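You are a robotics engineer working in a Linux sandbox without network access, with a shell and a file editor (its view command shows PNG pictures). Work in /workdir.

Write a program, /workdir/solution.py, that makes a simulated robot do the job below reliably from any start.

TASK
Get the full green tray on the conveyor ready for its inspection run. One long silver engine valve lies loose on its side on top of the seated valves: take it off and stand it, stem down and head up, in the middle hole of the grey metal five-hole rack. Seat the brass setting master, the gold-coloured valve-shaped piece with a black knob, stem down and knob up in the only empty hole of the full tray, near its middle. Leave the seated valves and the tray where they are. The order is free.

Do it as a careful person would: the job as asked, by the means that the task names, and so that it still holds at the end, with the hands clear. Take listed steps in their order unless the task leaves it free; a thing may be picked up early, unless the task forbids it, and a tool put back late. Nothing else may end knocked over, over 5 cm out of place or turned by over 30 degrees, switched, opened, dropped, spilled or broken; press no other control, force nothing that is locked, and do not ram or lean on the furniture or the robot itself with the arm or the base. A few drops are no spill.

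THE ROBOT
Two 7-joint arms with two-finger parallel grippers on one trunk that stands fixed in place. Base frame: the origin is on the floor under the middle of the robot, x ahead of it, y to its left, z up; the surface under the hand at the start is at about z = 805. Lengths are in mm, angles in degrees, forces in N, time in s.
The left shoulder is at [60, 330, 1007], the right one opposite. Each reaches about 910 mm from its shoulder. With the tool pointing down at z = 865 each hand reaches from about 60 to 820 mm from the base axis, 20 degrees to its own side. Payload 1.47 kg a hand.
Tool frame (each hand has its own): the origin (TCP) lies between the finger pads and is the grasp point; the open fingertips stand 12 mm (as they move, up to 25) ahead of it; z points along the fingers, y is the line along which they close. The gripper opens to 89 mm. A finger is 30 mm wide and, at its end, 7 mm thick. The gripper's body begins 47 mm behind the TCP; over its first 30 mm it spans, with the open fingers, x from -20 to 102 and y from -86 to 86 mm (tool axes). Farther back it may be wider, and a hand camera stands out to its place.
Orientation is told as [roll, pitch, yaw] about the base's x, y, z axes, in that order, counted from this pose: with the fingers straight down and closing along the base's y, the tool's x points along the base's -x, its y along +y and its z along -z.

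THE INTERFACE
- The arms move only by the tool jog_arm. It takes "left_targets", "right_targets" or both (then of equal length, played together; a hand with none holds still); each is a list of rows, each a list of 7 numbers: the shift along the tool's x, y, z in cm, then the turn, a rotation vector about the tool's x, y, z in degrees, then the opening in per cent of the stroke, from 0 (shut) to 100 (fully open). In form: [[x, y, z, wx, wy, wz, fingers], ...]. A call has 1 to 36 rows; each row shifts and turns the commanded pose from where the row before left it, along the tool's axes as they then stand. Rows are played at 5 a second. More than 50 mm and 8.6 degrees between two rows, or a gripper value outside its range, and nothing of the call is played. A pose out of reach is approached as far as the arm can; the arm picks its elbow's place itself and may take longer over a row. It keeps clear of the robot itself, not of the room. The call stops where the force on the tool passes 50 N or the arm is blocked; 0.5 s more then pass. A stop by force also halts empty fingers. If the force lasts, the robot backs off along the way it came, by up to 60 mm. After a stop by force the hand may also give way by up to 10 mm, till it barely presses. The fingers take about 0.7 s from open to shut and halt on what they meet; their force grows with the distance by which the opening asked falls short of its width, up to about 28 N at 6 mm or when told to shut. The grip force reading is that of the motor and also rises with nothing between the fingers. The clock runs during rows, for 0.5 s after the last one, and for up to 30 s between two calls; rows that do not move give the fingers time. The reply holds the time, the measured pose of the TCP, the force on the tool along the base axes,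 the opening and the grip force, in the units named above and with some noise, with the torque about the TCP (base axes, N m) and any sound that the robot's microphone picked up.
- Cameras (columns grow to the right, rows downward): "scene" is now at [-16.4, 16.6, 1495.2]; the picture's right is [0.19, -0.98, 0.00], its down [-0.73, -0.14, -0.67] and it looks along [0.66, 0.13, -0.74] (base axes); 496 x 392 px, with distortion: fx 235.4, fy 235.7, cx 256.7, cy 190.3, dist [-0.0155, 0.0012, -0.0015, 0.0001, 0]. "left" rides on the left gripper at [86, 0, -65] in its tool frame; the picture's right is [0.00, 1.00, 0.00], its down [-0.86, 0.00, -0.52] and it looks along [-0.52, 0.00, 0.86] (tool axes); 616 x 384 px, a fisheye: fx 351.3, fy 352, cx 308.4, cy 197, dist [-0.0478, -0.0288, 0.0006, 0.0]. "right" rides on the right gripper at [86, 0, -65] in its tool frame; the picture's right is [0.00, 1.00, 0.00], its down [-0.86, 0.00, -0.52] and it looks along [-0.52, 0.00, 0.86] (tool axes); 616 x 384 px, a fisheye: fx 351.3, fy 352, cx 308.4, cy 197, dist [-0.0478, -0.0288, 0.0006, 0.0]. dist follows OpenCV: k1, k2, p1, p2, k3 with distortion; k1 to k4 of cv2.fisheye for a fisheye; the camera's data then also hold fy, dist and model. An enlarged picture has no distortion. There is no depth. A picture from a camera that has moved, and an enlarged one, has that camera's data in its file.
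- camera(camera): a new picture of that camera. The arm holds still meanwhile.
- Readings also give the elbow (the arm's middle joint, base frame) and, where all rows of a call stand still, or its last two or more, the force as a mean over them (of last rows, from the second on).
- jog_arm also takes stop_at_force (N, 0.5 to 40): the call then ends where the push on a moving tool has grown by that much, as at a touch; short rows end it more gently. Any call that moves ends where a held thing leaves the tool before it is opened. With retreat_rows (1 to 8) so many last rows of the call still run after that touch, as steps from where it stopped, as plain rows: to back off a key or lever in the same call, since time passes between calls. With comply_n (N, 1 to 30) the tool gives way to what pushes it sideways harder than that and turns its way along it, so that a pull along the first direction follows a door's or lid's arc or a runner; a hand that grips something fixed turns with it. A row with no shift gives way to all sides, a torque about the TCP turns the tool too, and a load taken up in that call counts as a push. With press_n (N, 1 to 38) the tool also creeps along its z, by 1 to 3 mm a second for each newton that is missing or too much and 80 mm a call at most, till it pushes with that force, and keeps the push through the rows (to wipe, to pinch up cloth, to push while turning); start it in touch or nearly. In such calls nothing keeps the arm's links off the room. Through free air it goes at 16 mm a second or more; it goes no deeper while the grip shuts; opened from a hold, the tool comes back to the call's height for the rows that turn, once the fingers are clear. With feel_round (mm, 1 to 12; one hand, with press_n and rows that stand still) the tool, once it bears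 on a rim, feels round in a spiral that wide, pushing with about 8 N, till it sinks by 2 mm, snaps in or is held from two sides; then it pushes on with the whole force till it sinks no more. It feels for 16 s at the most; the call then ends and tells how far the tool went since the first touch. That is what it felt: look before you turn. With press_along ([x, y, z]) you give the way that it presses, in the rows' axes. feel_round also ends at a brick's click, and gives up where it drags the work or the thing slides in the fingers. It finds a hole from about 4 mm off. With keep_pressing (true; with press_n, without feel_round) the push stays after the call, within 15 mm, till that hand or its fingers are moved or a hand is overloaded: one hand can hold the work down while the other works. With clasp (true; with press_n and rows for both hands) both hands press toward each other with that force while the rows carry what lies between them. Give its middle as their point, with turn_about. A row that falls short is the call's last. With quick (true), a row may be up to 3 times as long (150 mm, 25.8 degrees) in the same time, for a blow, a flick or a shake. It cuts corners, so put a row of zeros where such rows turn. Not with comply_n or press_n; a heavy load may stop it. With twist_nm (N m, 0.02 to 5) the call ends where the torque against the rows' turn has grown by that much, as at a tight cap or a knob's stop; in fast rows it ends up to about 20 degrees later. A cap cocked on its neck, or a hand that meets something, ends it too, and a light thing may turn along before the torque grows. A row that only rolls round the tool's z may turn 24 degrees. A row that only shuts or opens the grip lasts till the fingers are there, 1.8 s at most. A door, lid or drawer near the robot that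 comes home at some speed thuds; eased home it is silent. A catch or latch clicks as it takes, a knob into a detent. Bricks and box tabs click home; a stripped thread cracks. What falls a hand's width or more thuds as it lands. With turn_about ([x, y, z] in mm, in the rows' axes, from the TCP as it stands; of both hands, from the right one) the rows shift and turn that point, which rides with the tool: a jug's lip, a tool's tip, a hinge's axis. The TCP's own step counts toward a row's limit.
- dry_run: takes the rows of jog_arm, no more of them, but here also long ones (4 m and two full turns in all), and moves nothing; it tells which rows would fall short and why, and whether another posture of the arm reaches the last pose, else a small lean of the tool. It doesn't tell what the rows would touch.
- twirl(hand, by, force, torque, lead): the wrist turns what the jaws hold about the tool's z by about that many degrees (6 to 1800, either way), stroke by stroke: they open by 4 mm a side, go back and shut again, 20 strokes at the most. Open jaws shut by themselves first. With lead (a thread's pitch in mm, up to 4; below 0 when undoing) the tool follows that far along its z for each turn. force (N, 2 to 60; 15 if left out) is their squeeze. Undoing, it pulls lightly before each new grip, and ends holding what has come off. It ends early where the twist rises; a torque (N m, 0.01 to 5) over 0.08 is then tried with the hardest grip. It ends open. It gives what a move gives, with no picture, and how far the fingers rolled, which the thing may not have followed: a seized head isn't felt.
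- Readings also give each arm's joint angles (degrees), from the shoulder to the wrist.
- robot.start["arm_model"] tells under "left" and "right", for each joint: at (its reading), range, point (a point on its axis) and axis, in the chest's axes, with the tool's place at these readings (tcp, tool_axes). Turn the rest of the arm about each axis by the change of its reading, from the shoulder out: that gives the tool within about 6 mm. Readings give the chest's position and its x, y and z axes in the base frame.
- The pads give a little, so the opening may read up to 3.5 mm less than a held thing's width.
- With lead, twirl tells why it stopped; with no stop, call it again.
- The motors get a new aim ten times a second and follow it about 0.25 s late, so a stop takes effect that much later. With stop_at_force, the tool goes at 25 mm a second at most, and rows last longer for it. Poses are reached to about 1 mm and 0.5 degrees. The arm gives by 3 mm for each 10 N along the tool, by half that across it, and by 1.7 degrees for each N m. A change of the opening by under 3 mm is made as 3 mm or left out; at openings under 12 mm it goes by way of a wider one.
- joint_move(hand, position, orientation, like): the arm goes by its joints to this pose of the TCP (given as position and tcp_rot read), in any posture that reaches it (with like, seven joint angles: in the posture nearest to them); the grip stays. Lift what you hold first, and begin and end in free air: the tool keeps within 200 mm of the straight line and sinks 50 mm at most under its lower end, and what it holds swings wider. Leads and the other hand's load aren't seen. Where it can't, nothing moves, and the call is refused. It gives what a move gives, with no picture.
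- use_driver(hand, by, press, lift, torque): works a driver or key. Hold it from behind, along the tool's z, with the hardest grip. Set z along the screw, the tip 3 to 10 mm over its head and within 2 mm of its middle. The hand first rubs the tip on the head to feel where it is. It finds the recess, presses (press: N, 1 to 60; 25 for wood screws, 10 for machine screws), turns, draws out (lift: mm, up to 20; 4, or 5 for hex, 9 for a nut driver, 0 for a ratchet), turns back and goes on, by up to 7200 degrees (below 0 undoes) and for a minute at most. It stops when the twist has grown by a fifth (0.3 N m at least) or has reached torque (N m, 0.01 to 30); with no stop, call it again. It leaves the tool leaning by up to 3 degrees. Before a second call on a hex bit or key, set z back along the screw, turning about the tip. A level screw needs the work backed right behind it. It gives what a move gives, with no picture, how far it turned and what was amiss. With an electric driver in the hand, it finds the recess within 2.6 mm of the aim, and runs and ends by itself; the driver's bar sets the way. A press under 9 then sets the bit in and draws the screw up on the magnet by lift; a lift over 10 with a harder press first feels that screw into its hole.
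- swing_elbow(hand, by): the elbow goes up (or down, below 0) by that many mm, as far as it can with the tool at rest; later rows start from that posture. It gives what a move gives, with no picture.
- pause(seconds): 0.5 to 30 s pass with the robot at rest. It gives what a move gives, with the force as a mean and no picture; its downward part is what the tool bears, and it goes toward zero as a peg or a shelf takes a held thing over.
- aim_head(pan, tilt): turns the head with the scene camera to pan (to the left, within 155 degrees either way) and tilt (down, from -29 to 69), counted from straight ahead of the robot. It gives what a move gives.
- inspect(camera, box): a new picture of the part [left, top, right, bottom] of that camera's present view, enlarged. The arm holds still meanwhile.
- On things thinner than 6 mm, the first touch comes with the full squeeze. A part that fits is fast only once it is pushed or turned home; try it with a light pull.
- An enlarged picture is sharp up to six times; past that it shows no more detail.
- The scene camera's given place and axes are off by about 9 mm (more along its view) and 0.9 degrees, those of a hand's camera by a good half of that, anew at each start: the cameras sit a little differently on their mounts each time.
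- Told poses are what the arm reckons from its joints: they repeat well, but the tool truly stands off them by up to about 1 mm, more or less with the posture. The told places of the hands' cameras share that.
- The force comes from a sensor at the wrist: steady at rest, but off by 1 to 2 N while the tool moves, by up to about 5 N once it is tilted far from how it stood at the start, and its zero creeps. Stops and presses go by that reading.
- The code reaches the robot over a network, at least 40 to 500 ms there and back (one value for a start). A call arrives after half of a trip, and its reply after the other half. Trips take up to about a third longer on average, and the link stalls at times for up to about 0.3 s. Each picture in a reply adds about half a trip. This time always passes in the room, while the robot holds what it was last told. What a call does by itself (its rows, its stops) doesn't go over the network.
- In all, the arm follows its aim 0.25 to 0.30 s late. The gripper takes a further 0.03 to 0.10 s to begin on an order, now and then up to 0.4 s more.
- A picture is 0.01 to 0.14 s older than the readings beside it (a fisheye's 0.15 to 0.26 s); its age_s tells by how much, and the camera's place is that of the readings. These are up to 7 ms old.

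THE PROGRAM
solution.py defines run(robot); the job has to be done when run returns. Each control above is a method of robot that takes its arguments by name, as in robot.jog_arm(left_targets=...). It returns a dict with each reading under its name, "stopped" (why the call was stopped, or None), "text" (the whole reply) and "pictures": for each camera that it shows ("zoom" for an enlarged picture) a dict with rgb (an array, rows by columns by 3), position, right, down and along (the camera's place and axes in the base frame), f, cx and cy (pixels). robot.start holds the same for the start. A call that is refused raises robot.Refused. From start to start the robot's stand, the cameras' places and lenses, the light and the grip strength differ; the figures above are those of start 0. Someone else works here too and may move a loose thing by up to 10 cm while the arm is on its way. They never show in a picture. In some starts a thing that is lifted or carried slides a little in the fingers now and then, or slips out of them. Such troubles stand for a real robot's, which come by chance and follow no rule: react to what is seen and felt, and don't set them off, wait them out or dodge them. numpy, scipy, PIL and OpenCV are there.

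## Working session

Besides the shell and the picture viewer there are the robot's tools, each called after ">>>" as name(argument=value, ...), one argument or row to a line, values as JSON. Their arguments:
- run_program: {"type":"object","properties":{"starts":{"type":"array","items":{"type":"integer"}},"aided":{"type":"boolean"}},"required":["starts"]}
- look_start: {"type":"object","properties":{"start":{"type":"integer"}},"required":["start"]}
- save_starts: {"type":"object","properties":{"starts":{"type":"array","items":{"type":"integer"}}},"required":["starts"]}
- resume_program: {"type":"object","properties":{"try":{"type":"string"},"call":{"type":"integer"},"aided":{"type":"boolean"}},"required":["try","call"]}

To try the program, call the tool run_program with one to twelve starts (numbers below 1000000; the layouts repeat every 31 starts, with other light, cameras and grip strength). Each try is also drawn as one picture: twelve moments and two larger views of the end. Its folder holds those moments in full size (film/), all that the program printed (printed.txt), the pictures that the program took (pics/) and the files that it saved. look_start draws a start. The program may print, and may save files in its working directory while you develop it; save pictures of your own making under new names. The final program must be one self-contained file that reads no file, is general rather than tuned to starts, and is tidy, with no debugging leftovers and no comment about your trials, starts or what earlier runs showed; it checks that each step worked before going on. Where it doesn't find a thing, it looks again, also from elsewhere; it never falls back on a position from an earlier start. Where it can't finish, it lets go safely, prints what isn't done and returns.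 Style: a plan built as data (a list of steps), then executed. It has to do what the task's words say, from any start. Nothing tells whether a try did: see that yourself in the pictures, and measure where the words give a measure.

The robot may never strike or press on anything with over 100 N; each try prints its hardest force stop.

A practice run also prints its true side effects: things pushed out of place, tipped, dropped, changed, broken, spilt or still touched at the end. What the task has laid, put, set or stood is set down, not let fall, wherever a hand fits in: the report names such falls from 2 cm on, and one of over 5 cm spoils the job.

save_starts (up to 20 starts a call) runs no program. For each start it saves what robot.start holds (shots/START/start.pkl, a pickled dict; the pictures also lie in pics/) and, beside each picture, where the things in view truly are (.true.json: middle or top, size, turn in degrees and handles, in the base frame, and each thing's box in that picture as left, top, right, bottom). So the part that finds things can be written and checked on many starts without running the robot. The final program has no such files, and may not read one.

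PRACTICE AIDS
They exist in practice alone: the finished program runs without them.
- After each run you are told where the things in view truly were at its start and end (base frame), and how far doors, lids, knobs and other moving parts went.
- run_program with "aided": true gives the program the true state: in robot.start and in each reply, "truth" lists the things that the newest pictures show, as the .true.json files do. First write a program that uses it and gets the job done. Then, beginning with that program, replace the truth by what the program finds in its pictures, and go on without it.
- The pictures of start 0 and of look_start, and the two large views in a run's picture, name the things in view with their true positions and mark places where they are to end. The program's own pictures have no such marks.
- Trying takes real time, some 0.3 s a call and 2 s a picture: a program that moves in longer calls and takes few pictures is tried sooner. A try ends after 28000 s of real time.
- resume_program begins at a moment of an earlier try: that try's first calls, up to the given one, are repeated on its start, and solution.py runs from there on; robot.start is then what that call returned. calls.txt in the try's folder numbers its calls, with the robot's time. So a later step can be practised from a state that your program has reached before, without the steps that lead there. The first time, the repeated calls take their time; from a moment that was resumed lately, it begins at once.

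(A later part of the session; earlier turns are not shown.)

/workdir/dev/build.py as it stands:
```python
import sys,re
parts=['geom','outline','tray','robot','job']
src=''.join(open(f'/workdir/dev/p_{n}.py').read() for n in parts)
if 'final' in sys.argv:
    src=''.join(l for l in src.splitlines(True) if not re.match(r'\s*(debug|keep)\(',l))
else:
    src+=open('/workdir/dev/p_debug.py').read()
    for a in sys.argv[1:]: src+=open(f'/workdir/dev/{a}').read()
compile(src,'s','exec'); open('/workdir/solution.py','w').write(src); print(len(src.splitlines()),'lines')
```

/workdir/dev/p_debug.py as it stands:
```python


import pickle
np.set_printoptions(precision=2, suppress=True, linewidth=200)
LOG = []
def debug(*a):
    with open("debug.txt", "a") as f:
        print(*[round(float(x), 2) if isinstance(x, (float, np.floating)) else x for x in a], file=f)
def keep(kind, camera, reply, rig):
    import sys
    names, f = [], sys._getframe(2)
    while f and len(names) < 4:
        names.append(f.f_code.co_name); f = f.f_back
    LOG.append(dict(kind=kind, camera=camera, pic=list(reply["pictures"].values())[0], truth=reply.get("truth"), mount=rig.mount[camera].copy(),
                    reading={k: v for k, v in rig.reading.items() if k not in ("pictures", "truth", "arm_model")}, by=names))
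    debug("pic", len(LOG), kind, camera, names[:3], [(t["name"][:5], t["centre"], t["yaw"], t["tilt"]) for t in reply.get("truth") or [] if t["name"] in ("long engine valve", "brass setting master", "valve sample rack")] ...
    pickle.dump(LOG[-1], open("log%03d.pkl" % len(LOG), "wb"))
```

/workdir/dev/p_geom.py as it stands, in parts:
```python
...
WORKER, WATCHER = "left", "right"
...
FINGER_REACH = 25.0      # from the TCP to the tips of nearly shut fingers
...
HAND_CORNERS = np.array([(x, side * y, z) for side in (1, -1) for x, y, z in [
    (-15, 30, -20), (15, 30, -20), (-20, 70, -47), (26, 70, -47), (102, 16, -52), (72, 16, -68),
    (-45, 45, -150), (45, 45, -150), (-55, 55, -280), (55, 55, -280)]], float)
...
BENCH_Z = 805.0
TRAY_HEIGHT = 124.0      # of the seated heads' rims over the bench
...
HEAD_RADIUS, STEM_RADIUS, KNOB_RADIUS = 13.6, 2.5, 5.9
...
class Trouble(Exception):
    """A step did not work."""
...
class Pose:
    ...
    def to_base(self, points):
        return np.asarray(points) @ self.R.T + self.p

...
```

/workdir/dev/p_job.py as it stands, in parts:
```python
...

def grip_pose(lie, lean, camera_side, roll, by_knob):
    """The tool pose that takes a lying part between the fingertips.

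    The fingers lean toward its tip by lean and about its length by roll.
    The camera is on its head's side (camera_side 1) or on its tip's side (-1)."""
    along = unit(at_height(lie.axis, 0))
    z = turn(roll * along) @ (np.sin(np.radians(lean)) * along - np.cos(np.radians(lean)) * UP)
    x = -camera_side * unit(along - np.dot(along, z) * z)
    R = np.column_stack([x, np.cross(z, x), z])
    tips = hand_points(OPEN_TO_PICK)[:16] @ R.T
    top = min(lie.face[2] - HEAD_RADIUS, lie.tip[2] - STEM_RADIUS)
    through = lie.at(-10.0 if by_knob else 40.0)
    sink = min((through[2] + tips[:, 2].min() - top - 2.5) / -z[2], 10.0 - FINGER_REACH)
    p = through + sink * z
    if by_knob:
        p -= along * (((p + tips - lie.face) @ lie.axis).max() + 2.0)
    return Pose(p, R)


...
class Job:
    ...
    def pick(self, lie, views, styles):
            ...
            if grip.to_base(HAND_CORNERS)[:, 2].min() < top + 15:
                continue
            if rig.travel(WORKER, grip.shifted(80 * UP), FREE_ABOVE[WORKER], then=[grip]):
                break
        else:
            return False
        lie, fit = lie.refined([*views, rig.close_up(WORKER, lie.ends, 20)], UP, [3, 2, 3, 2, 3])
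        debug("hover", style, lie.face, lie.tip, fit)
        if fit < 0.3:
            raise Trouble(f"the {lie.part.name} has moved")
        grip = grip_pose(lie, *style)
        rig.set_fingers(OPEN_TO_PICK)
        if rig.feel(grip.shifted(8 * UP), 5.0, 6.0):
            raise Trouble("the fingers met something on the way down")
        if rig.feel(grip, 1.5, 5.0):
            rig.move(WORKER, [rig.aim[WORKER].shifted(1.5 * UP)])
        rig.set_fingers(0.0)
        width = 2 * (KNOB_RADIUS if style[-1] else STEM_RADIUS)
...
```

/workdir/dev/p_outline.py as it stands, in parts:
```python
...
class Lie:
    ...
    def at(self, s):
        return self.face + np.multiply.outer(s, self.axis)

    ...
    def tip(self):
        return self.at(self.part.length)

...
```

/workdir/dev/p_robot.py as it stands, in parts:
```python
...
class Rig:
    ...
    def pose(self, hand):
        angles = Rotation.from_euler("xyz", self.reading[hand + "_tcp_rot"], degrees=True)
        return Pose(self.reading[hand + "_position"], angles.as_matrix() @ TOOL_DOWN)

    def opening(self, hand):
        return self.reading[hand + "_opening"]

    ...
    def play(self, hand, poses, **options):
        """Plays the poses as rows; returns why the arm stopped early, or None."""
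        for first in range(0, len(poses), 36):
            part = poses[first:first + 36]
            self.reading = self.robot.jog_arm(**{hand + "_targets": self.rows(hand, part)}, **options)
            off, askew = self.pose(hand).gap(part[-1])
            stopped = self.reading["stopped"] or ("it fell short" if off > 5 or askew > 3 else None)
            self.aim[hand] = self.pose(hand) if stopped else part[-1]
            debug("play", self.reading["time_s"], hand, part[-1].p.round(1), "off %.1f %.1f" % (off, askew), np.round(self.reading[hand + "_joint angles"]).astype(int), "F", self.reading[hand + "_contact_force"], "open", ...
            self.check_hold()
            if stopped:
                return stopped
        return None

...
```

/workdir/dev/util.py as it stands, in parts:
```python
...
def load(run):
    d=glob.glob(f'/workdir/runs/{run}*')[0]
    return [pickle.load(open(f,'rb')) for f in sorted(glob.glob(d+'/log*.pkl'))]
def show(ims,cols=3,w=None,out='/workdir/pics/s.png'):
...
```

View /workdir/pics/s.png

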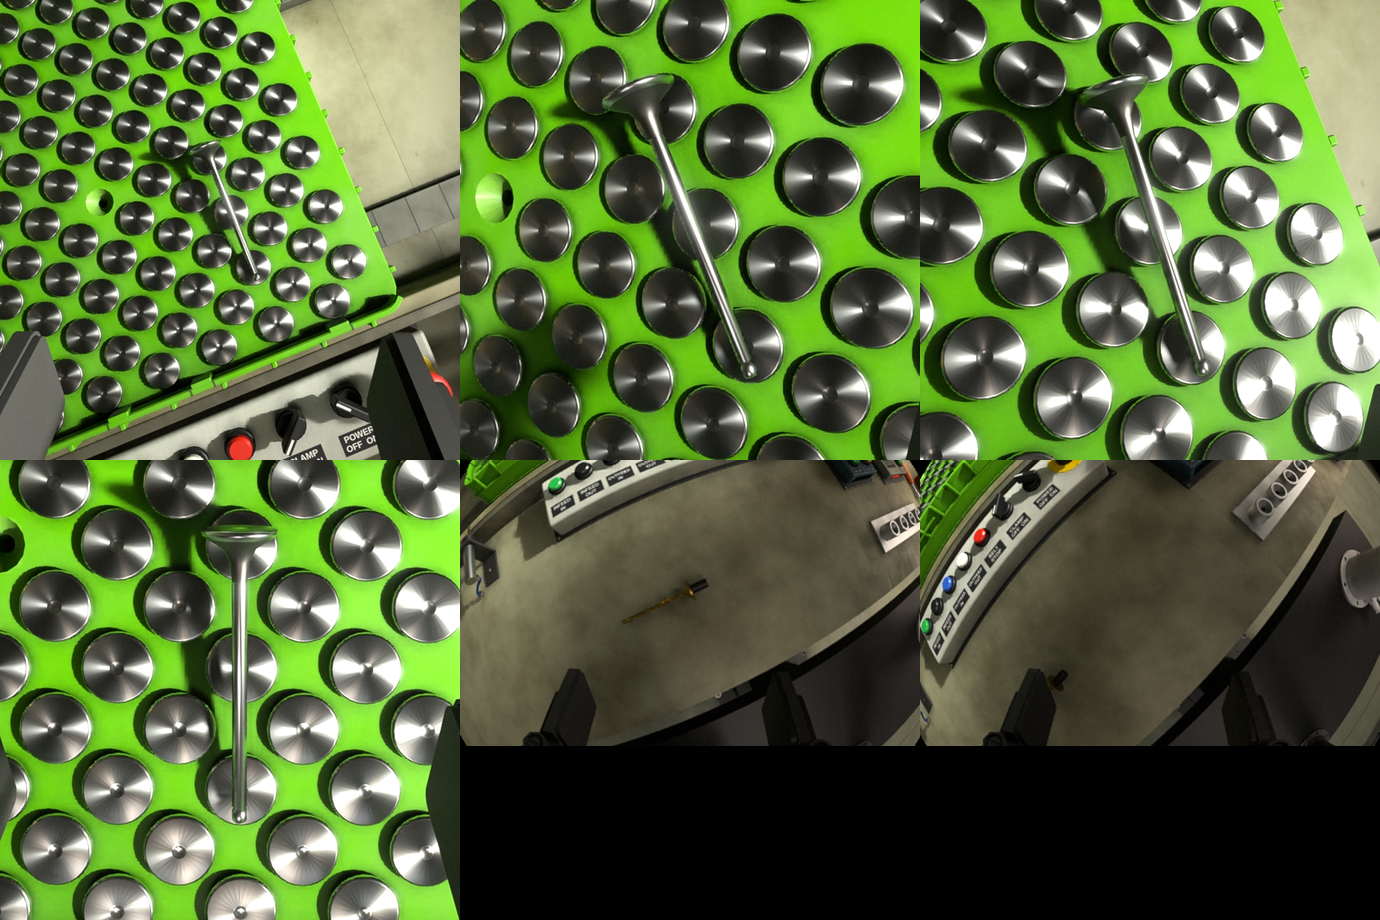

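```bash
cd /workdir/dev; python3 - <<'E'
s=open('p_job.py').read()
s=s.replace('''def grip_pose(lie, lean''','''def top_under(lie):
    """The height over which fingers pass clear of what a part lies on."""
    top = min(lie.face[2] - HEAD_RADIUS, lie.tip[2] - STEM_RADIUS)
    for known, margin in ((BENCH_Z, 2.0), (BENCH_Z + TRAY_HEIGHT, 5.0)):
        if abs(top - known) < 10:
            return known + margin
    return top + 4.0


def grip_pose(lie, lean''')
s=s.replace('''    top = min(lie.face[2] - HEAD_RADIUS, lie.tip[2] - STEM_RADIUS)
    through = lie.at(-10.0 if by_knob else 40.0)
    sink = min((through[2] + tips[:, 2].min() - top - 2.5) / -z[2], 10.0 - FINGER_REACH)
''','''    through = lie.at(-10.0 if by_knob else 38.0)
    sink = min((through[2] + tips[:, 2].min() - top_under(lie)) / -z[2], 10.0 - FINGER_REACH)
''')
s=s.replace('''            top = min(lie.face[2] - HEAD_RADIUS, lie.tip[2] - STEM_RADIUS)
            if grip.to_base(HAND_CORNERS)[:, 2].min() < top + 15:''','''            if grip.to_base(HAND_CORNERS)[:, 2].min() < top_under(lie) + 12:''')
open('p_job.py','w').write(s)
s=open('p_robot.py').read()
i=s.index('            debug("play"'); j=s.index('\n',i)
s=s[:i]+'''            debug("play", self.reading["time_s"], hand, part[-1].p.round(1), "off", (self.pose(hand).p - part[-1].p).round(1), askew, np.round(self.reading[hand + "_joint angles"]).astype(int), "el", np.round(self.reading[hand + "_elbow"]).astype(int), "F", self.reading[hand + "_contact_force"], "open", self.opening(WORKER), stopped or "", sound(self.reading))'''+s[j:]
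open('p_robot.py','w').write(s)
s=open('p_debug.py').read()
s+='''def sound(reading):
    return [l for l in reading["text"].splitlines() if "sound" in l.lower() or "heard" in l.lower() or "thud" in l.lower()] or ""
'''
s=s.replace('''(t["name"][:5], t["centre"], t["yaw"], t["tilt"])''','''(t["name"][0], *[round(v) for v in t["centre"]], round(t["yaw"]), t["tilt"])''').replace("names[:3]","names[0]")
open('p_debug.py','w').write(s)
E
python3 build.py
cat > dbg.sh <<'E'
#!/bin/bash
# usage: dbg.sh run [from-pattern] [n]
f=$(ls -d /workdir/runs/$1* | head -1)/debug.txt
awk -v p="${2:-^tray \\\\[}" 'f||$0~p{f=1;print}' $f | grep -v "every row is in reach" | sed -e 's/left hand would fall short://; s/right hand would fall short://; s/  */ /g; s/\[ /[/g' | cut -c1-${W:-190} | head -${3:-150}
E
chmod +x dbg.sh
```

```text
1134 lines
```

>>> run_program(
  starts=[0],
  aided=true,
)

```text
start 0: the program ran to its end; ended at 397 s after 229 calls; force stops 0; side effects: none; picture: runs/009_start0/film.png
truly, at the start (base frame, mm): long engine valve middle [770.0, 45.0, 938.0], turned 180.0 degrees; third rack hole top [315.0, -275.0, 813.0], turned 0.0 degrees; brass setting master middle [360.0, 220.0, 814.0], turned 0.0 degrees; gauge power button middle [455.0, -177.0, 857.0], slid to -0.0 (shut 0.0, open 4.0); gauge set button middle [455.0, -223.0, 857.0], slid to -0.0 (shut 0.0, open 4.0); leak tester flap middle [573.0, -360.0, 1016.0], turned to 100.0 degrees (shut 0.0, open 100.0); valve sample rack middle [315.0, -275.0, 826.0], turned 0.0 degrees; conveyor emergency stop middle [572.0, -50.0, 893.0], slid to 0.0 (shut 0.0, open 8.0); leak test button middle [445.0, -390.0, 851.0], slid to -0.0 (shut 0.0, open 4.0); power switch middle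 [578.0, 10.0, 872.0], turned to 90.0 degrees (shut 0.0, open 90.0); outfeed out button middle [578.0, 160.0, 865.0], slid to -0.0 (shut 0.0, open 4.0); outfeed in button middle [578.0, 205.0, 865.0], slid to -0.0 (shut 0.0, open 4.0); belt stop button middle [578.0, 115.0, 865.0], slid to -0.0 (shut 0.0, open 4.0); tray clamp switch middle [578.0, 65.0, 872.0], turned to 0.0 degrees (shut 0.0, open 90.0); infeed out button middle [578.0, 250.0, 865.0], slid to -0.0 (shut 0.0, open 4.0); infeed in button middle [578.0, 295.0, 865.0], slid to -0.0 (shut 0.0, open 4.0)
truly, at the end (base frame, mm): long engine valve middle [316.0, -277.0, 868.0], turned 110.0 degrees; third rack hole top [315.0, -275.0, 813.0], turned 0.0 degrees; brass setting master middle [819.0, 138.0, 891.0], turned 38.0 degrees; leak tester flap middle [573.0, -360.0, 1016.0], turned to 100.0 degrees (shut 0.0, open 100.0); leak test button middle [445.0, -390.0, 851.0], slid to -0.0 (shut 0.0, open 4.0); valve sample rack middle [315.0, -275.0, 826.0], turned 0.0 degrees; magnetic lifter middle [413.0, -454.0, 814.0], turned 80.0 degrees; gauge set button middle [455.0, -223.0, 857.0], slid to -0.0 (shut 0.0, open 4.0); reject bin middle [330.0, -550.0, 835.0], turned 2.0 degrees; gauge power button middle [455.0, -177.0, 857.0], slid to -0.0 (shut 0.0, open 4.0); air lever middle [550.0, -540.0, 871.0], turned to 90.0 degrees (shut 0.0, open 90.0); first clamp rod middle [596.0, 487.0, 874.0], slid to -0.0 (shut 0.0, open 32.0); infeed in button middle [578.0, 295.0, 865.0], slid to -0.0 (shut 0.0, open 4.0); infeed out button middle [578.0, 250.0, 865.0], slid to -0.0 (shut 0.0, open 4.0); rework bin middle [330.0, -670.0, 835.0], turned -3.0 degrees; outfeed in button middle [578.0, 205.0,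 865.0], slid to -0.0 (shut 0.0, open 4.0)
truly, parts that move: gauge power button slides from 0 (shut) to 4 (open) mm: -0 at the start, -0 to -0 on the way, -0 at the end; gauge set button slides from 0 (shut) to 4 (open) mm: -0 at the start, -0 to -0 on the way, -0 at the end; leak tester flap turns from 0 (shut) to 100 (open) degrees: 100 at the start, 100 to 100 on the way, 100 at the end; conveyor emergency stop slides from 0 (shut) to 8 (open) mm: 0 at the start, 0 to 0 on the way, 0 at the end; leak test button slides from 0 (shut) to 4 (open) mm: -0 at the start, -0 to -0 on the way, -0 at the end; power switch turns from 0 (shut) to 90 (open) degrees: 90 at the start, 90 to 90 on the way, 90 at the end; outfeed out button slides from 0 (shut) to 4 (open) mm: -0 at the start, -0 to -0 on the way, -0 at the end; outfeed in button slides from 0 (shut) to 4 (open) mm: -0 at the start, -0 to -0 on the way, -0 at the end
stand the loose valve in the rack's middle hole: the long valve has moved
Done.
```

```bash
cd /workdir/dev; ./dbg.sh 009 "^found" 190
```

```text
found long valve [824.25 47.63 943.53] [714.74 47.49 933.21] 0.67
dry left [796. 48. 961.] row 4, 5, 6, 7, 8 (row 4: the arm is stretched; short by 16.0 mm and 12.0 degrees; no clear posture reaches the last pose from here)
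play 116.2 left [284.3 225.3 1030.5] off [-0.2 -1.2 0.9] 0.35 [8 -89 11 170 21 64 -17] el [-231 360 1064] F [0.0, 0.0, 0.6] open 88.8 
pic 17 left left clear_spot [('l', 770, 45, 938, 180, 84), ('b', 360, 220, 814, 0, 83), ('v', 315, -275, 826, 0, 0)]
spots 40 [23.58 24.5 24.51 24.51 24.54]
play 120.7 left [297.8 73.9 1030.5] off [0. -1.1 0.3] 0.38 [22 -58 23 161 35 42 -25] el [-153 395 1204] F [0.1, 0.1, 0.4] open 88.8 
pic 18 left left clear_spot [('l', 770, 45, 938, 180, 84), ('b', 360, 220, 814, 0, 83), ('v', 315, -275, 826, 0, 0)]
spots 32 [0. 0.1 0.1 0.1 0.14]
dry left [786. 48. 958.] row 9, 10, 11, 12 (row 9: the arm is stretched; short by 37.0 mm and 4.0 degrees; no clear posture reaches the last pose from here)
dry left [786. 48. 958.] row 9, 10, 11, 12 (row 9: the arm is stretched; short by 37.0 mm and 11.0 degrees; no clear posture reaches the last pose from here)
dry left [781. 48. 960.] row 10, 11, 12 (row 10: the arm is stretched; short by 39.0 mm and 4.0 degrees; no clear posture reaches the last pose from here; it does with the tool turned by [0.
dry left [781. 48. 960.] row 10, 11, 12 (row 10: the arm is stretched; short by 40.0 mm and 12.0 degrees; no clear posture reaches the last pose from here; it does with the tool turned by [0
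dry left [792. 48. 960.] row 8, 9, 10, 11, 12 (row 8: the arm is stretched; short by 24.0 mm and 3.0 degrees; no clear posture reaches the last pose from here)
dry left [792. 48. 960.] row 9, 10, 11, 12, 13 (row 9: the arm is stretched; short by 36.0 mm and 10.0 degrees; no clear posture reaches the last pose from here)
play 127.4 left [774.3 47.6 1040.9] off [0.1 0.9 -2. ] 0.44 [11 46 28 52 -37 61 38] el [294 259 1177] F [0.5, -0.2, -0.1] open 88.8 
pic 19 zoom left pick [('l', 770, 45, 938, 180, 84), ('b', 360, 220, 814, 0, 83)]
hover (-30, 1, np.float64(0.0), False) [824.29 47.43 943.43] [714.92 47.08 931.74] 0.64
play 133.2 left [774.3 47.6 1040.9] off [0.2 1.5 -1.3] 0.31 [11 46 28 52 -37 61 38] el [294 260 1177] F [0.2, -0.5, 0.3] open 35.6 
play 137.7 left [774.1 47.3 968.9] off [-0.1 1. -0.2] 0.32 [9 46 26 64 -39 51 43] el [296 268 1177] F [0.7, 0.8, 0.4] open 35.6 
play 139.6 left [774.1 47.3 960.9] off [-0.5 0.3 -0.8] 0.48 [10 46 25 64 -40 50 44] el [297 268 1176] F [-0.1, 0.0, 0.6] open 35.6 
play 141.5 left [774.1 47.3 960.9] off [-0.5 0.3 -0.8] 0.48 [10 46 25 64 -40 50 44] el [297 268 1176] F [-0.2, -0.1, 0.4] open 5.6 
held [35.77 0.69 39.59] [-0.92 -0.01 -0.4 ]
play 142.5 left [774.1 47.3 985.9] off [-0.3 1.2 -0.4] 0.48 [10 45 26 62 -38 53 42] el [294 266 1179] F [0.2, 0.0, 0.1] open 5.6 
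play 149.6 left [338.5 25.6 860.8] off [-0.6 -0.2 0.7] 0.26 [-10 -14 52 150 65 36 -101] el [29 282 1299] F [0.3, -0.2, 0.4] open 5.6 
play 153.9 left [338.5 25.6 833.8] off [0.1 -0.2 1.7] 0.27 [-10 -6 54 150 67 28 -105] el [65 288 1302] F [0.4, 0.1, 1.4] open 5.6 
play 155.8 left [338.5 25.6 833.8] off [0. -0. 0.7] 0.27 [-10 -6 54 150 67 28 -105] el [67 288 1302] F [0.3, 0.2, 0.5] open 44.8 
play 157.3 left [338.5 25.6 893.8] off [-0.4 -0.4 1.2] 0.27 [-11 -21 50 149 63 44 -97] el [-7 277 1292] F [0.5, 0.3, 0.4] open 44.8 
play 159.2 left [338.5 25.6 893.8] off [0. -0.4 1.7] 0.27 [-11 -21 50 149 63 44 -97] el [-6 277 1292] F [0.4, 0.1, 0.3] open 88.8 
play 162.3 left [297.8 73.9 1030.5] off [-0.5 0.2 1.3] 0.38 [-4 -71 38 158 60 61 -43] el [-202 280 1140] F [0.1, -0.1, 0.2] open 88.8 
pic 20 zoom left overview [('l', 338, 28, 813, 40, 84), ('b', 360, 220, 814, 0, 83), ('v', 315, -275, 826, 0, 0)]
spot long valve [338.47 27. 809. ] 90.0 0.52
 fit [338.23 -25.32 820.38] [337.76 83.96 807.81] 0.69
 fit [338.52 84.88 819.31] [345.02 -24.14 806.18] 0.44
colour long valve 35.77 28.11 0.11
play 171.2 left [223.6 75.8 1000.6] off [-0.1 -0.7 1.9] 0.34 [75 -76 -3 179 -51 44 47] el [-8 592 1131] F [0.0, -0.1, -0.2] open 88.8 
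pic 21 zoom left find [('l', 338, 28, 813, 40, 84), ('b', 360, 220, 814, 0, 83), ('v', 315, -275, 826, 0, 0)]
play 175.3 left [395.6 83.2 1003.9] off [-0.3 -0.8 1. ] 0.05 [99 -52 -63 137 -26 54 10] el [141 535 1207] F [-0.1, -0.3, 0.6] open 88.8 
pic 22 zoom left find [('l', 338, 28, 813, 40, 84), ('b', 360, 220, 814, 0, 83)]
found long valve [337.4 -25.9 819.33] [338.41 83.01 803.87] 0.51
play 181.7 left [337.7 2.4 913.9] off [-0.2 -0.7 1.7] 0.38 [176 -31 -107 108 -36 91 -9] el [227 293 1251] F [0.5, -0.2, 0.5] open 88.8 
pic 23 zoom left pick [('l', 338, 28, 813, 40, 84), ('b', 360, 220, 814, 0, 83), ('v', 315, -275, 826, 0, 0)]
hover (25.0, 1, 0, False) [337.57 -25.83 819.37] [338.35 83.05 803.77] 0.3
TROUBLE stand the loose valve in the rack's middle hole the long valve has moved
play 186.6 left [337.7 2.4 913.9] off [-0.4 -0.7 1.6] 0.39 [175 -31 -107 108 -36 90 -9] el [226 293 1251] F [0.5, -0.2, 0.2] open 88.8 
play 187.7 left [337.7 2.4 943.9] off [0. -0.8 1.6] 0.38 [174 -29 -105 105 -35 94 -11] el [217 296 1257] F [0.2, 0.0, -0.1] open 88.8 
play 189.7 right [383.5 -285.3 1088.2] off [0.4 -0.7 -1.1] 0.45 [75 -56 -42 127 -33 91 31] el [36 -554 1202] F [-0.2, -0.9, -0.3] open 88.8 
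pic 24 right right find_rack [('l', 338, 28, 813, 40, 84), ('b', 360, 220, 814, 0, 83), ('v', 315, -275, 826, 0, 0)]
pic 25 zoom right find_rack [('l', 338, 28, 813, 40, 84), ('b', 360, 220, 814, 0, 83), ('v', 315, -275, 826, 0, 0)]
rack [314.9 -275.72 848. ] 90.0 0.72 [314.17 -276.31 847.99] 0.91 [0.82 0.82 0.87 0.88 0.89]
play 197.3 right [330. -380. 1130.] off [0.5 -0.1 -1.1] 0.22 [78 -66 -36 118 -37 117 -8] el [37 -582 1164] F [0.0, -0.4, -0.6] open 88.8 
play 198.8 left [337.7 2.4 943.9] off [-0.1 -0.7 1.7] 0.39 [174 -29 -105 105 -35 94 -11] el [217 296 1257] F [0.4, -0.3, -0.2] open 88.8 
play 202.4 left [297.4 73.3 1030.5] off [-0.3 -1.3 1.5] 0.37 [94 -68 -36 158 -56 57 42] el [108 582 1158] F [0.2, -0.1, 0.4] open 88.8 
pic 26 zoom left overview [('l', 338, 28, 813, 40, 84), ('b', 360, 220, 814, 0, 83), ('v', 315, -275, 826, 0, 0)]
spot long valve [337.99 27.32 809. ] 90.0 0.5
 fit [337.86 -26.19 818.93] [337.44 83.24 807.71] 0.72
 fit [336.77 85.03 818.07] [338.61 -24.51 808.21] 0.48
colour long valve 38.11 30.29 0.1
play 210.4 left [223. 75.2 1000.6] off [0.4 -0.6 2.3] 0.33 [90 -77 -13 177 -65 55 56] el [70 604 1123] F [0.3, 0.0, 1.0] open 88.8 
pic 27 zoom left find [('l', 338, 28, 813, 40, 84), ('b', 360, 220, 814, 0, 83), ('v', 315, -275, 826, 0, 0)]
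play 214.6 left [395.6 82.6 1004. ] off [-0.5 -0.9 1.1] 0.4 [109 -66 -65 135 -42 63 22] el [188 561 1145] F [0.2, 0.1, 0.2] open 88.8 
pic 28 zoom left find [('l', 338, 28, 813, 40, 84), ('b', 360, 220, 814, 0, 83)]
found long valve [337.4 -25.82 819.18] [338.46 83.11 803.9 ] 0.54
play 223.8 left [337.7 2.5 913.9] off [-0.3 -0.3 1.5] 0.46 [172 -40 -99 107 -44 97 -4] el [260 305 1226] F [0.3, -0.2, 0.5] open 88.8 
pic 29 zoom left pick [('l', 338, 28, 813, 40, 84), ('b', 360, 220, 814, 0, 83), ('v', 315, -275, 826, 0, 0)]
hover (25.0, 1, 0, False) [337.56 -25.87 819.18] [338.25 83.05 803.87] 0.32
play 230.5 left [337.7 2.5 913.9] off [-0.6 -0.4 1.7] 0.37 [172 -40 -99 107 -44 96 -4] el [260 305 1226] F [0.0, -0.6, 0.5] open 35.6 
play 234.2 left [337.7 2.4 841.9] off [-0.6 -0.6 2.2] 0.3 [176 -45 -106 111 -49 90 0] el [282 297 1203] F [0.3, -0.3, 0.0] open 35.6 
play 236.1 left [337.7 2.4 833.9] off [-0.1 -0.6 2. ] 0.17 [176 -47 -106 111 -51 90 1] el [288 297 1196] F [-0.2, -0.1, 0.0] open 35.6 
play 238.0 left [337.7 2.4 833.9] off [-0.1 -0.6 2. ] 0.17 [176 -47 -106 111 -51 90 1] el [288 297 1196] F [-0.2, 0.0, 0.2] open 5.6 
held [32.15 -0.11 3.4 ] [-0.84 -0. 0.55]
play 238.9 left [337.7 2.4 858.9] off [0.1 -0.2 2.6] 0.19 [174 -45 -103 110 -49 92 0] el [280 301 1205] F [0.5, -0.1, -0.1] open 5.6 
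play 244.2 left [306.3 -257.5 957.9] off [0.7 -1.3 2.7] 0.27 [175 -46 -102 117 -121 27 85] el [281 296 1203] F [0.1, 0.3, 0.2] open 5.6 
play 246.6 right [443. -326.2 1102.2] off [1.1 -0.4 -0.1] 0.23 [92 -50 -67 100 -21 104 17] el [117 -538 1212] F [0.2, -0.3, 0.3] open 5.6 
pic 30 zoom right watch [('l', 314, -277, 932, 110, 2), ('b', 360, 220, 814, 0, 83), ('v', 315, -275, 826, 0, 0)]
play 250.9 right [409.8 -173.8 1103. ] off [0.5 -0. -0.2] 0.24 [106 -11 -62 99 -26 106 33] el [114 -350 1299] F [-0.4, -0.5, -0.5] open 5.6 
pic 31 zoom right watch [('l', 314, -277, 932, 110, 2), ('b', 360, 220, 814, 0, 83), ('v', 315, -275, 826, 0, 0)]
seat [314.29 -276.33 848.09] 0.85
in hand [314.73 -280.01 986.89] [312.22 -276.29 876.98] 0.59 was [315.36 -277.34 985.71] [314.92 -277.11 875.71]
play 259.9 left [307.5 -255.7 946. ] off [0.5 -0.9 2.8] 0.54 [175 -48 -102 118 -129 30 90] el [289 298 1194] F [-0.3, -0.1, -0.4] open 5.6 
play 264.0 left [307.5 -255.7 904. ] off [0.8 -1.1 2.9] 0.47 [176 -59 -102 120 -137 36 89] el [321 299 1147] F [0.0, 0.0, 0.2] open 5.6 
play 266.7 left [307.5 -255.7 894. ] off [0.9 -1. 2.4] 0.47 [175 -63 -102 120 -139 38 88] el [328 300 1132] F [0.0, -0.2, -0.1] open 5.6 
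short 0.37
play 268.6 left [307.5 -255.7 894. ] off [0.9 -0.9 2.3] 0.47 [175 -63 -102 120 -139 38 88] el [328 300 1132] F [0.2, -0.1, 0.2] open 44.8 
play 270.5 left [283.9 -200.5 940.1] off [1.1 -1. 1.6] 0.47 [162 -56 -91 132 -132 38 88] el [307 357 1171] F [0.0, -0.2, 0.5] open 44.8 
play 276.4 left [330. 420. 1130.] off [-0.8 -1.4 2.6] 0.25 [85 -74 -35 115 -43 127 -5] el [67 601 1129] F [0.7, -0.1, -0.1] open 44.8 
play 277.5 right [435.5 -153.9 1103. ] off [0.5 -0.3 -0.9] 0.27 [104 4 -71 93 -15 102 21] el [98 -279 1298] F [-0.1, -0.3, -0.2] open 44.8 
pic 32 zoom right watch [('l', 316, -277, 868, 110, 2), ('b', 360, 220, 814, 0, 83), ('v', 315, -275, 826, 0, 0)]
play 281.5 right [474.8 -333.1 1102.2] off [0.6 0.1 -0.7] 0.36 [97 -42 -76 93 -17 102 9] el [132 -509 1234] F [0.3, 0.0, 0.3] open 44.8 
pic 33 zoom right watch [('l', 316, -277, 868, 110, 2), ('b', 360, 220, 814, 0, 83), ('v', 315, -275, 826, 0, 0)]
stands long valve [315.18 -279.23 922.41] [315.62 -276.56 812.44] 0.55
play 287.4 right [330. -380. 1130.] off [0.3 -1.1 -0.6] 0.14 [71 -62 -36 119 -34 113 -13] el [10 -565 1183] F [0.2, 0.1, -0.4] open 44.8 
play 291.4 left [731.7 200. 1152. ] off [0.6 0.4 1.1] 0.31 [138 -55 -80 77 -76 75 32] el [270 447 1183] F [-0.1, 0.0, 0.9] open 44.8 
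pic 34 zoom left overview [('l', 316, -277, 868, 110, 2), ('b', 360, 220, 814, 0, 83)]
hole [817.85 139.92 926.53]
play 295.1 left [731.7 200. 1152. ] off [0.2 0. 0.9] 0.45 [138 -55 -80 77 -76 75 33] el [269 447 1183] F [0.3, 0.0, 0.4] open 88.8 
play 299.2 left [284.3 225.3 1030.5] off [-0.1 -1.7 2.3] 0.4 [79 -99 -22 167 -50 86 45] el [24 626 1010] F [0.5, -0.2, 0.6] open 88.8 
pic 35 zoom left overview [('l', 316, -277, 868, 110, 2), ('b', 360, 220, 814, 0, 83), ('v', 315, -275, 826, 0, 0)]
spot brass master [360.47 232. 809. ] 90.0 0.71
 fit [359.76 182.64 816.88] [359.4 282.08 806.34] 0.87
 fit [357.56 284.4 817.16] [361.5 185.11 805.94] 0.46
colour brass master 39.45 6.5 0.61
dry left [234. 243. 994.] row 3, 4 (row 3: joint 2, 4 at its end (1 is at the shoulder); short by 32.0 mm and 10.0 degrees; no clear posture reaches the last pose from here; it does with the
play 311.1 left [244.2 196.7 1004.1] off [-0.3 -0.7 2.3] 0.38 [59 -54 20 160 -32 83 136] el [-63 497 1220] F [-0.1, 0.4, 0.3] open 88.8 
pic 36 zoom left find [('l', 316, -277, 868, 110, 2), ('b', 360, 220, 814, 0, 83), ('v', 315, -275, 826, 0, 0)]
play 316.2 left [403. 248.4 994.6] off [0.1 -0.1 2.4] 0.4 [80 -62 -55 139 -39 75 27] el [58 578 1171] F [0.3, 0.1, 0.2] open 88.8 
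pic 37 zoom left find [('l', 316, -277, 868, 110, 2), ('b', 360, 220, 814, 0, 83)]
found brass master [359.71 182.95 819.56] [359.53 282.27 807.95] 0.78
play 323.6 left [359.8 158.7 914.3] off [-0.5 -0.3 2.7] 0.28 [124 -32 -73 131 -42 88 -18] el [180 418 1265] F [0.1, -0.2, 0.3] open 88.8 
pic 38 zoom left pick [('l', 316, -277, 868, 110, 2), ('b', 360, 220, 814, 0, 83)]
hover (25.0, 1, 0, True) [359.51 182.93 819.47] [359.37 282.27 808. ] 0.53
play 330.2 left [359.8 158.7 914.3] off [-0.4 -0.1 2.7] 0.19 [124 -32 -73 131 -42 88 -18] el [180 420 1264] F [0.3, 0.2, 0.0] open 35.6 
play 333.9 left [359.5 158.7 842.2] off [0.3 -0.1 2. ] 0.19 [134 -29 -89 136 -46 76 -15] el [197 396 1263] F [0.1, -0.3, 0.3] open 35.6 
play 335.8 left [359.5 158.7 834.2] off [0.2 0.2 2. ] 0.19 [136 -29 -91 136 -47 75 -14] el [200 394 1262] F [0.3, 0.0, 0.1] open 35.6 
play 337.7 left [359.5 158.7 834.2] off [0.2 0.2 2. ] 0.19 [136 -29 -91 136 -47 75 -14] el [200 394 1262] F [0.2, 0.1, 0.1] open 11.6 
held [-14.71 0.07 25.32] [-0.85 -0. 0.52]
play 338.6 left [359.5 158.7 859.2] off [0.1 0.4 2.2] 0.21 [130 -29 -84 135 -45 78 -16] el [189 401 1266] F [0.2, 0.1, -0.4] open 11.6 
play 346.0 left [806.5 147.9 1077.3] off [0.6 0.5 0.9] 0.15 [140 -62 -101 82 -66 26 7] el [295 458 1138] F [0.0, 0.1, 0.0] open 11.6 
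play 351.4 right [671.9 53.6 1104.6] off [-0.9 1.3 0.7] 0.29 [158 -34 -117 95 -138 16 109] el [246 -355 1238] F [0.0, -0.2, 0.9] open 11.6 
pic 39 zoom right watch [('l', 316, -277, 868, 110, 2), ('b', 819, 139, 1013, 43, 0)]
play 355.2 right [757.4 -8.3 1117.8] off [-0.7 -0. 0. ] 0.2 [150 -63 -98 82 -55 21 34] el [314 -419 1135] F [0.1, -0.2, 0.8] open 11.6 
pic 40 zoom right watch [('l', 316, -277, 868, 110, 2), ('b', 819, 139, 1013, 43, 0)]
seat [818.46 137.53 929.87] 0.86
in hand [818.66 137.93 1053.12] [818.81 138.28 953.12] 0.57 was [818.34 140.62 1052.38] [818.23 140.8 952.38]
play 362.0 left [806.8 148.2 1069.9] off [0.5 0.4 0.2] 0.27 [140 -62 -102 82 -67 26 7] el [295 459 1136] F [-0.5, 0.0, 0.0] open 11.6 
play 369.9 left [806.8 148.2 981.2] off [0.3 0.3 -0.3] 0.27 [142 -66 -110 86 -75 16 13] el [305 462 1112] F [-0.3, 0.1, -0.2] open 11.6 
play 372.1 left [806.8 148.2 963.9] off [0.1 0.2 0.7] 0.27 [142 -66 -112 86 -76 14 15] el [308 461 1106] F [-0.4, 0.0, 0.1] open 11.6 
play 374.8 left [806.8 148.2 953.9] off [-0.2 0.2 2. ] 0.26 [142 -67 -113 86 -78 13 15] el [309 461 1103] F [-0.5, -0.9, 3.0] open 11.6 
short -0.04
play 376.6 left [806.8 148.2 953.9] off [-0.4 1. -0.1] 0.3 [142 -67 -113 86 -77 13 15] el [309 462 1102] F [-0.3, 0.1, 0.1] open 44.4 
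play 378.6 left [758. 182.4 1000.7] off [-0. -0.2 0.3] 0.17 [129 -59 -106 99 -75 13 16] el [262 500 1144] F [-0.1, 0.0, 0.7] open 44.4 
play 383.0 left [330. 420. 1130.] off [-0.4 -0.2 1.6] 0.5 [64 -61 -37 118 -35 112 -22] el [-16 554 1187] F [0.4, 0.4, 0.2] open 44.4 
play 384.6 right [748.7 -58. 1114.7] off [-0.2 0.2 0.2] 0.09 [140 -64 -94 89 -54 21 31] el [297 -458 1134] F [0.2, -0.4, 0.6] open 44.4 
pic 41 zoom right watch [('l', 316, -277, 868, 110, 2), ('b', 819, 138, 891, 38, 1)]
play 388.7 right [639.7 35. 1088.3] off [0.1 -0.8 1.1] 0.3 [175 -24 -130 118 24 -36 -37] el [214 -304 1260] F [0.2, -0.5, 0.5] open 44.4 
pic 42 zoom right watch [('l', 316, -277, 868, 110, 2), ('b', 819, 138, 891, 38, 1)]
stands brass master [819.3 138.45 929.5 ] [826.66 144.74 829.97] 0.62
play 396.8 right [330. -380. 1130.] off [-0.3 -0.8 -0.6] 0.33 [12 -39 -14 123 -9 95 -50] el [-81 -373 1266] F [0.0, 0.0, -0.1] open 44.4 
```

View /workdir/runs/009_start0/film.png

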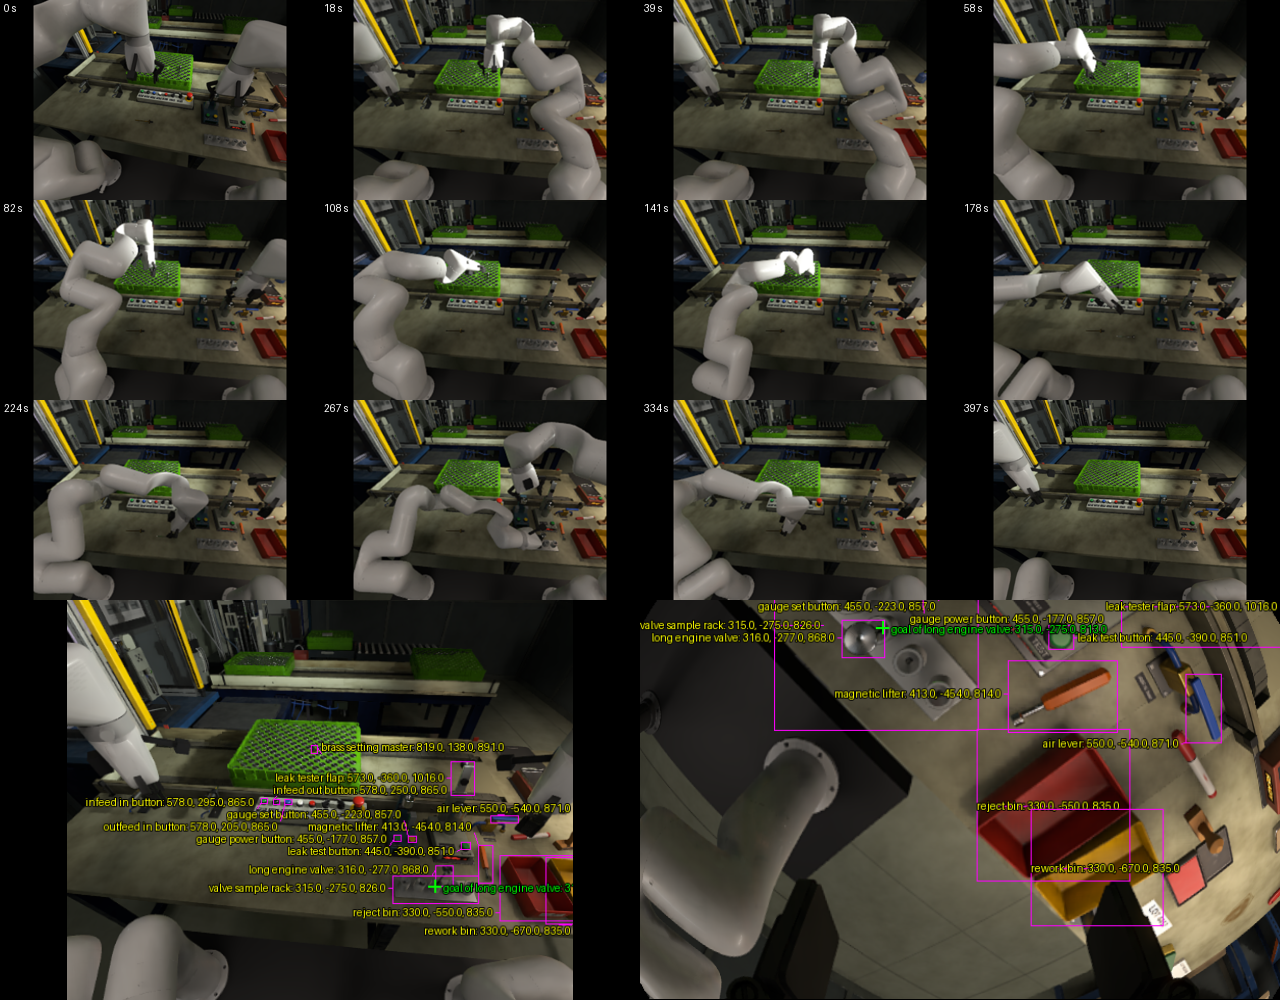

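```bash
cd /workdir/dev; python3 - <<'E'
from util import *
L=load('009')
show([L[i-1]['pic']['rgb']*(2.2 if i<30 or i in (36,37,38) else 1.3) for i in [20,21,22,23,30,31,32,38,39,40,41,42]],4,390)
E
```

```text
(no output)
```

View /workdir/pics/s.png

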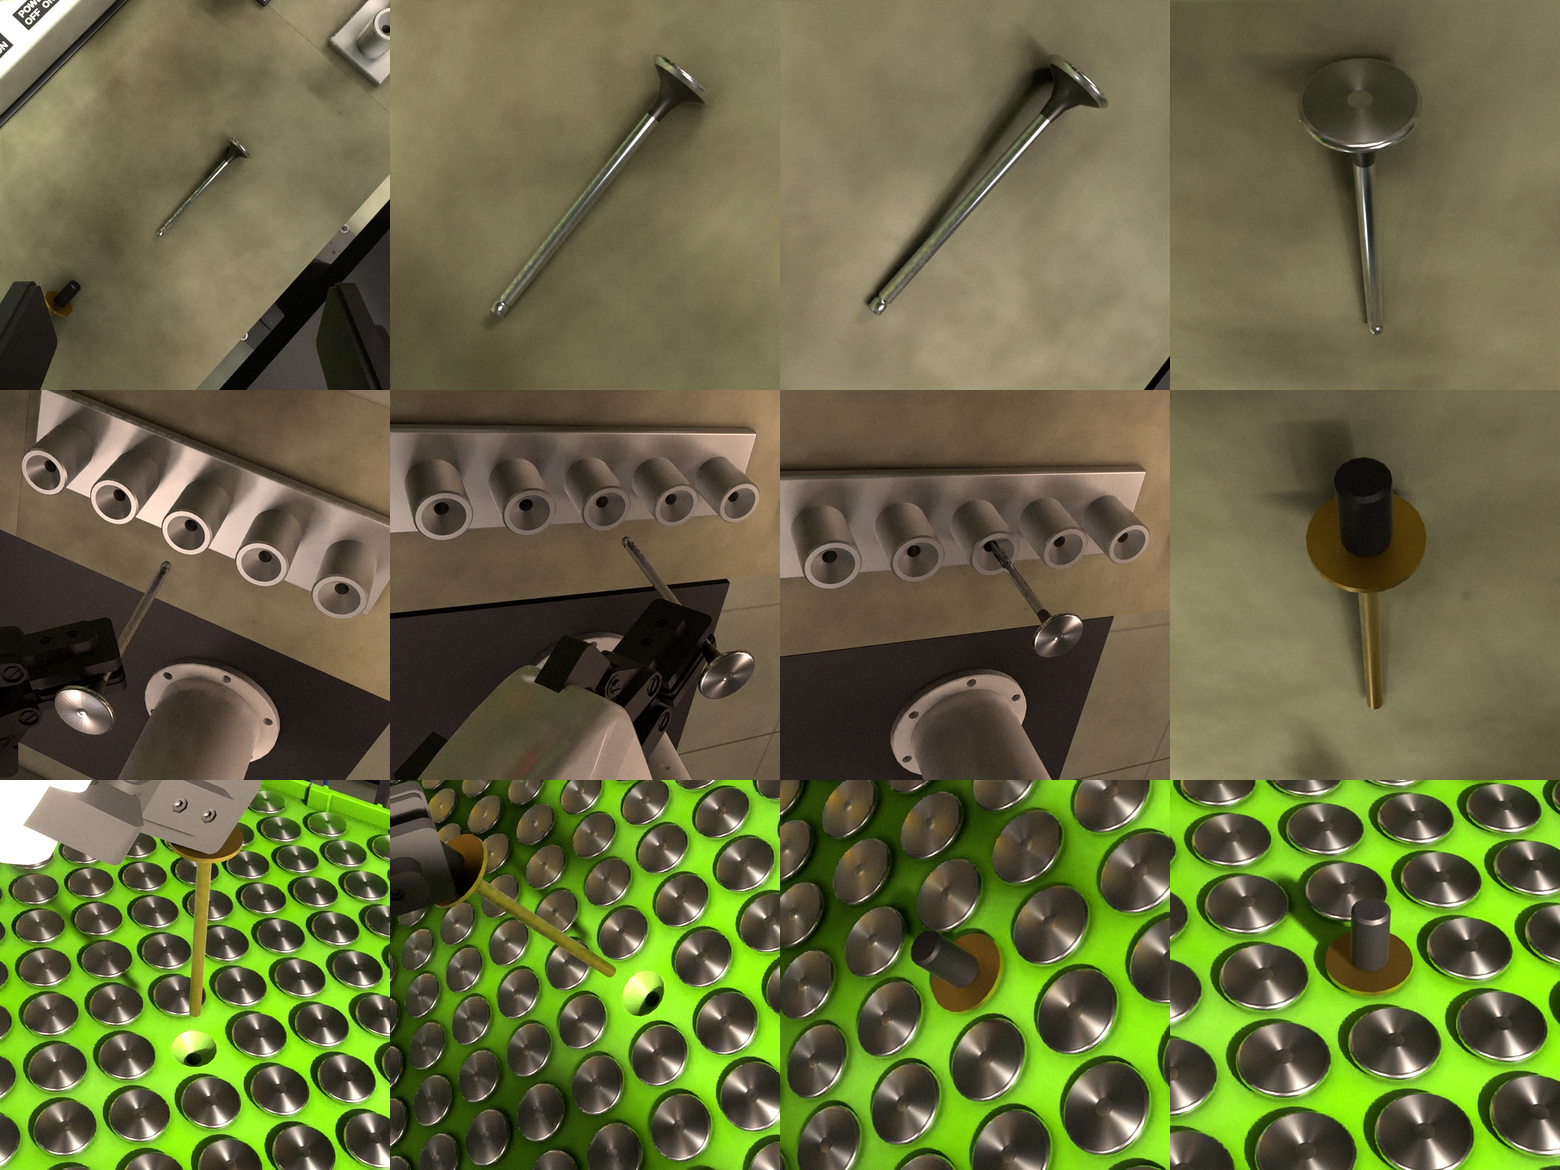

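```bash
cd /workdir/dev; python3 - <<'E'
s=open('p_job.py').read()
s=s.replace('''        if fit < 0.3:
            raise Trouble(f"the {lie.part.name} has moved")''','''        if fit < 0.22:
            raise Trouble(f"the {lie.part.name} has moved")''')
open('p_job.py','w').write(s)
E
python3 build.py
```

```text
1134 lines
```

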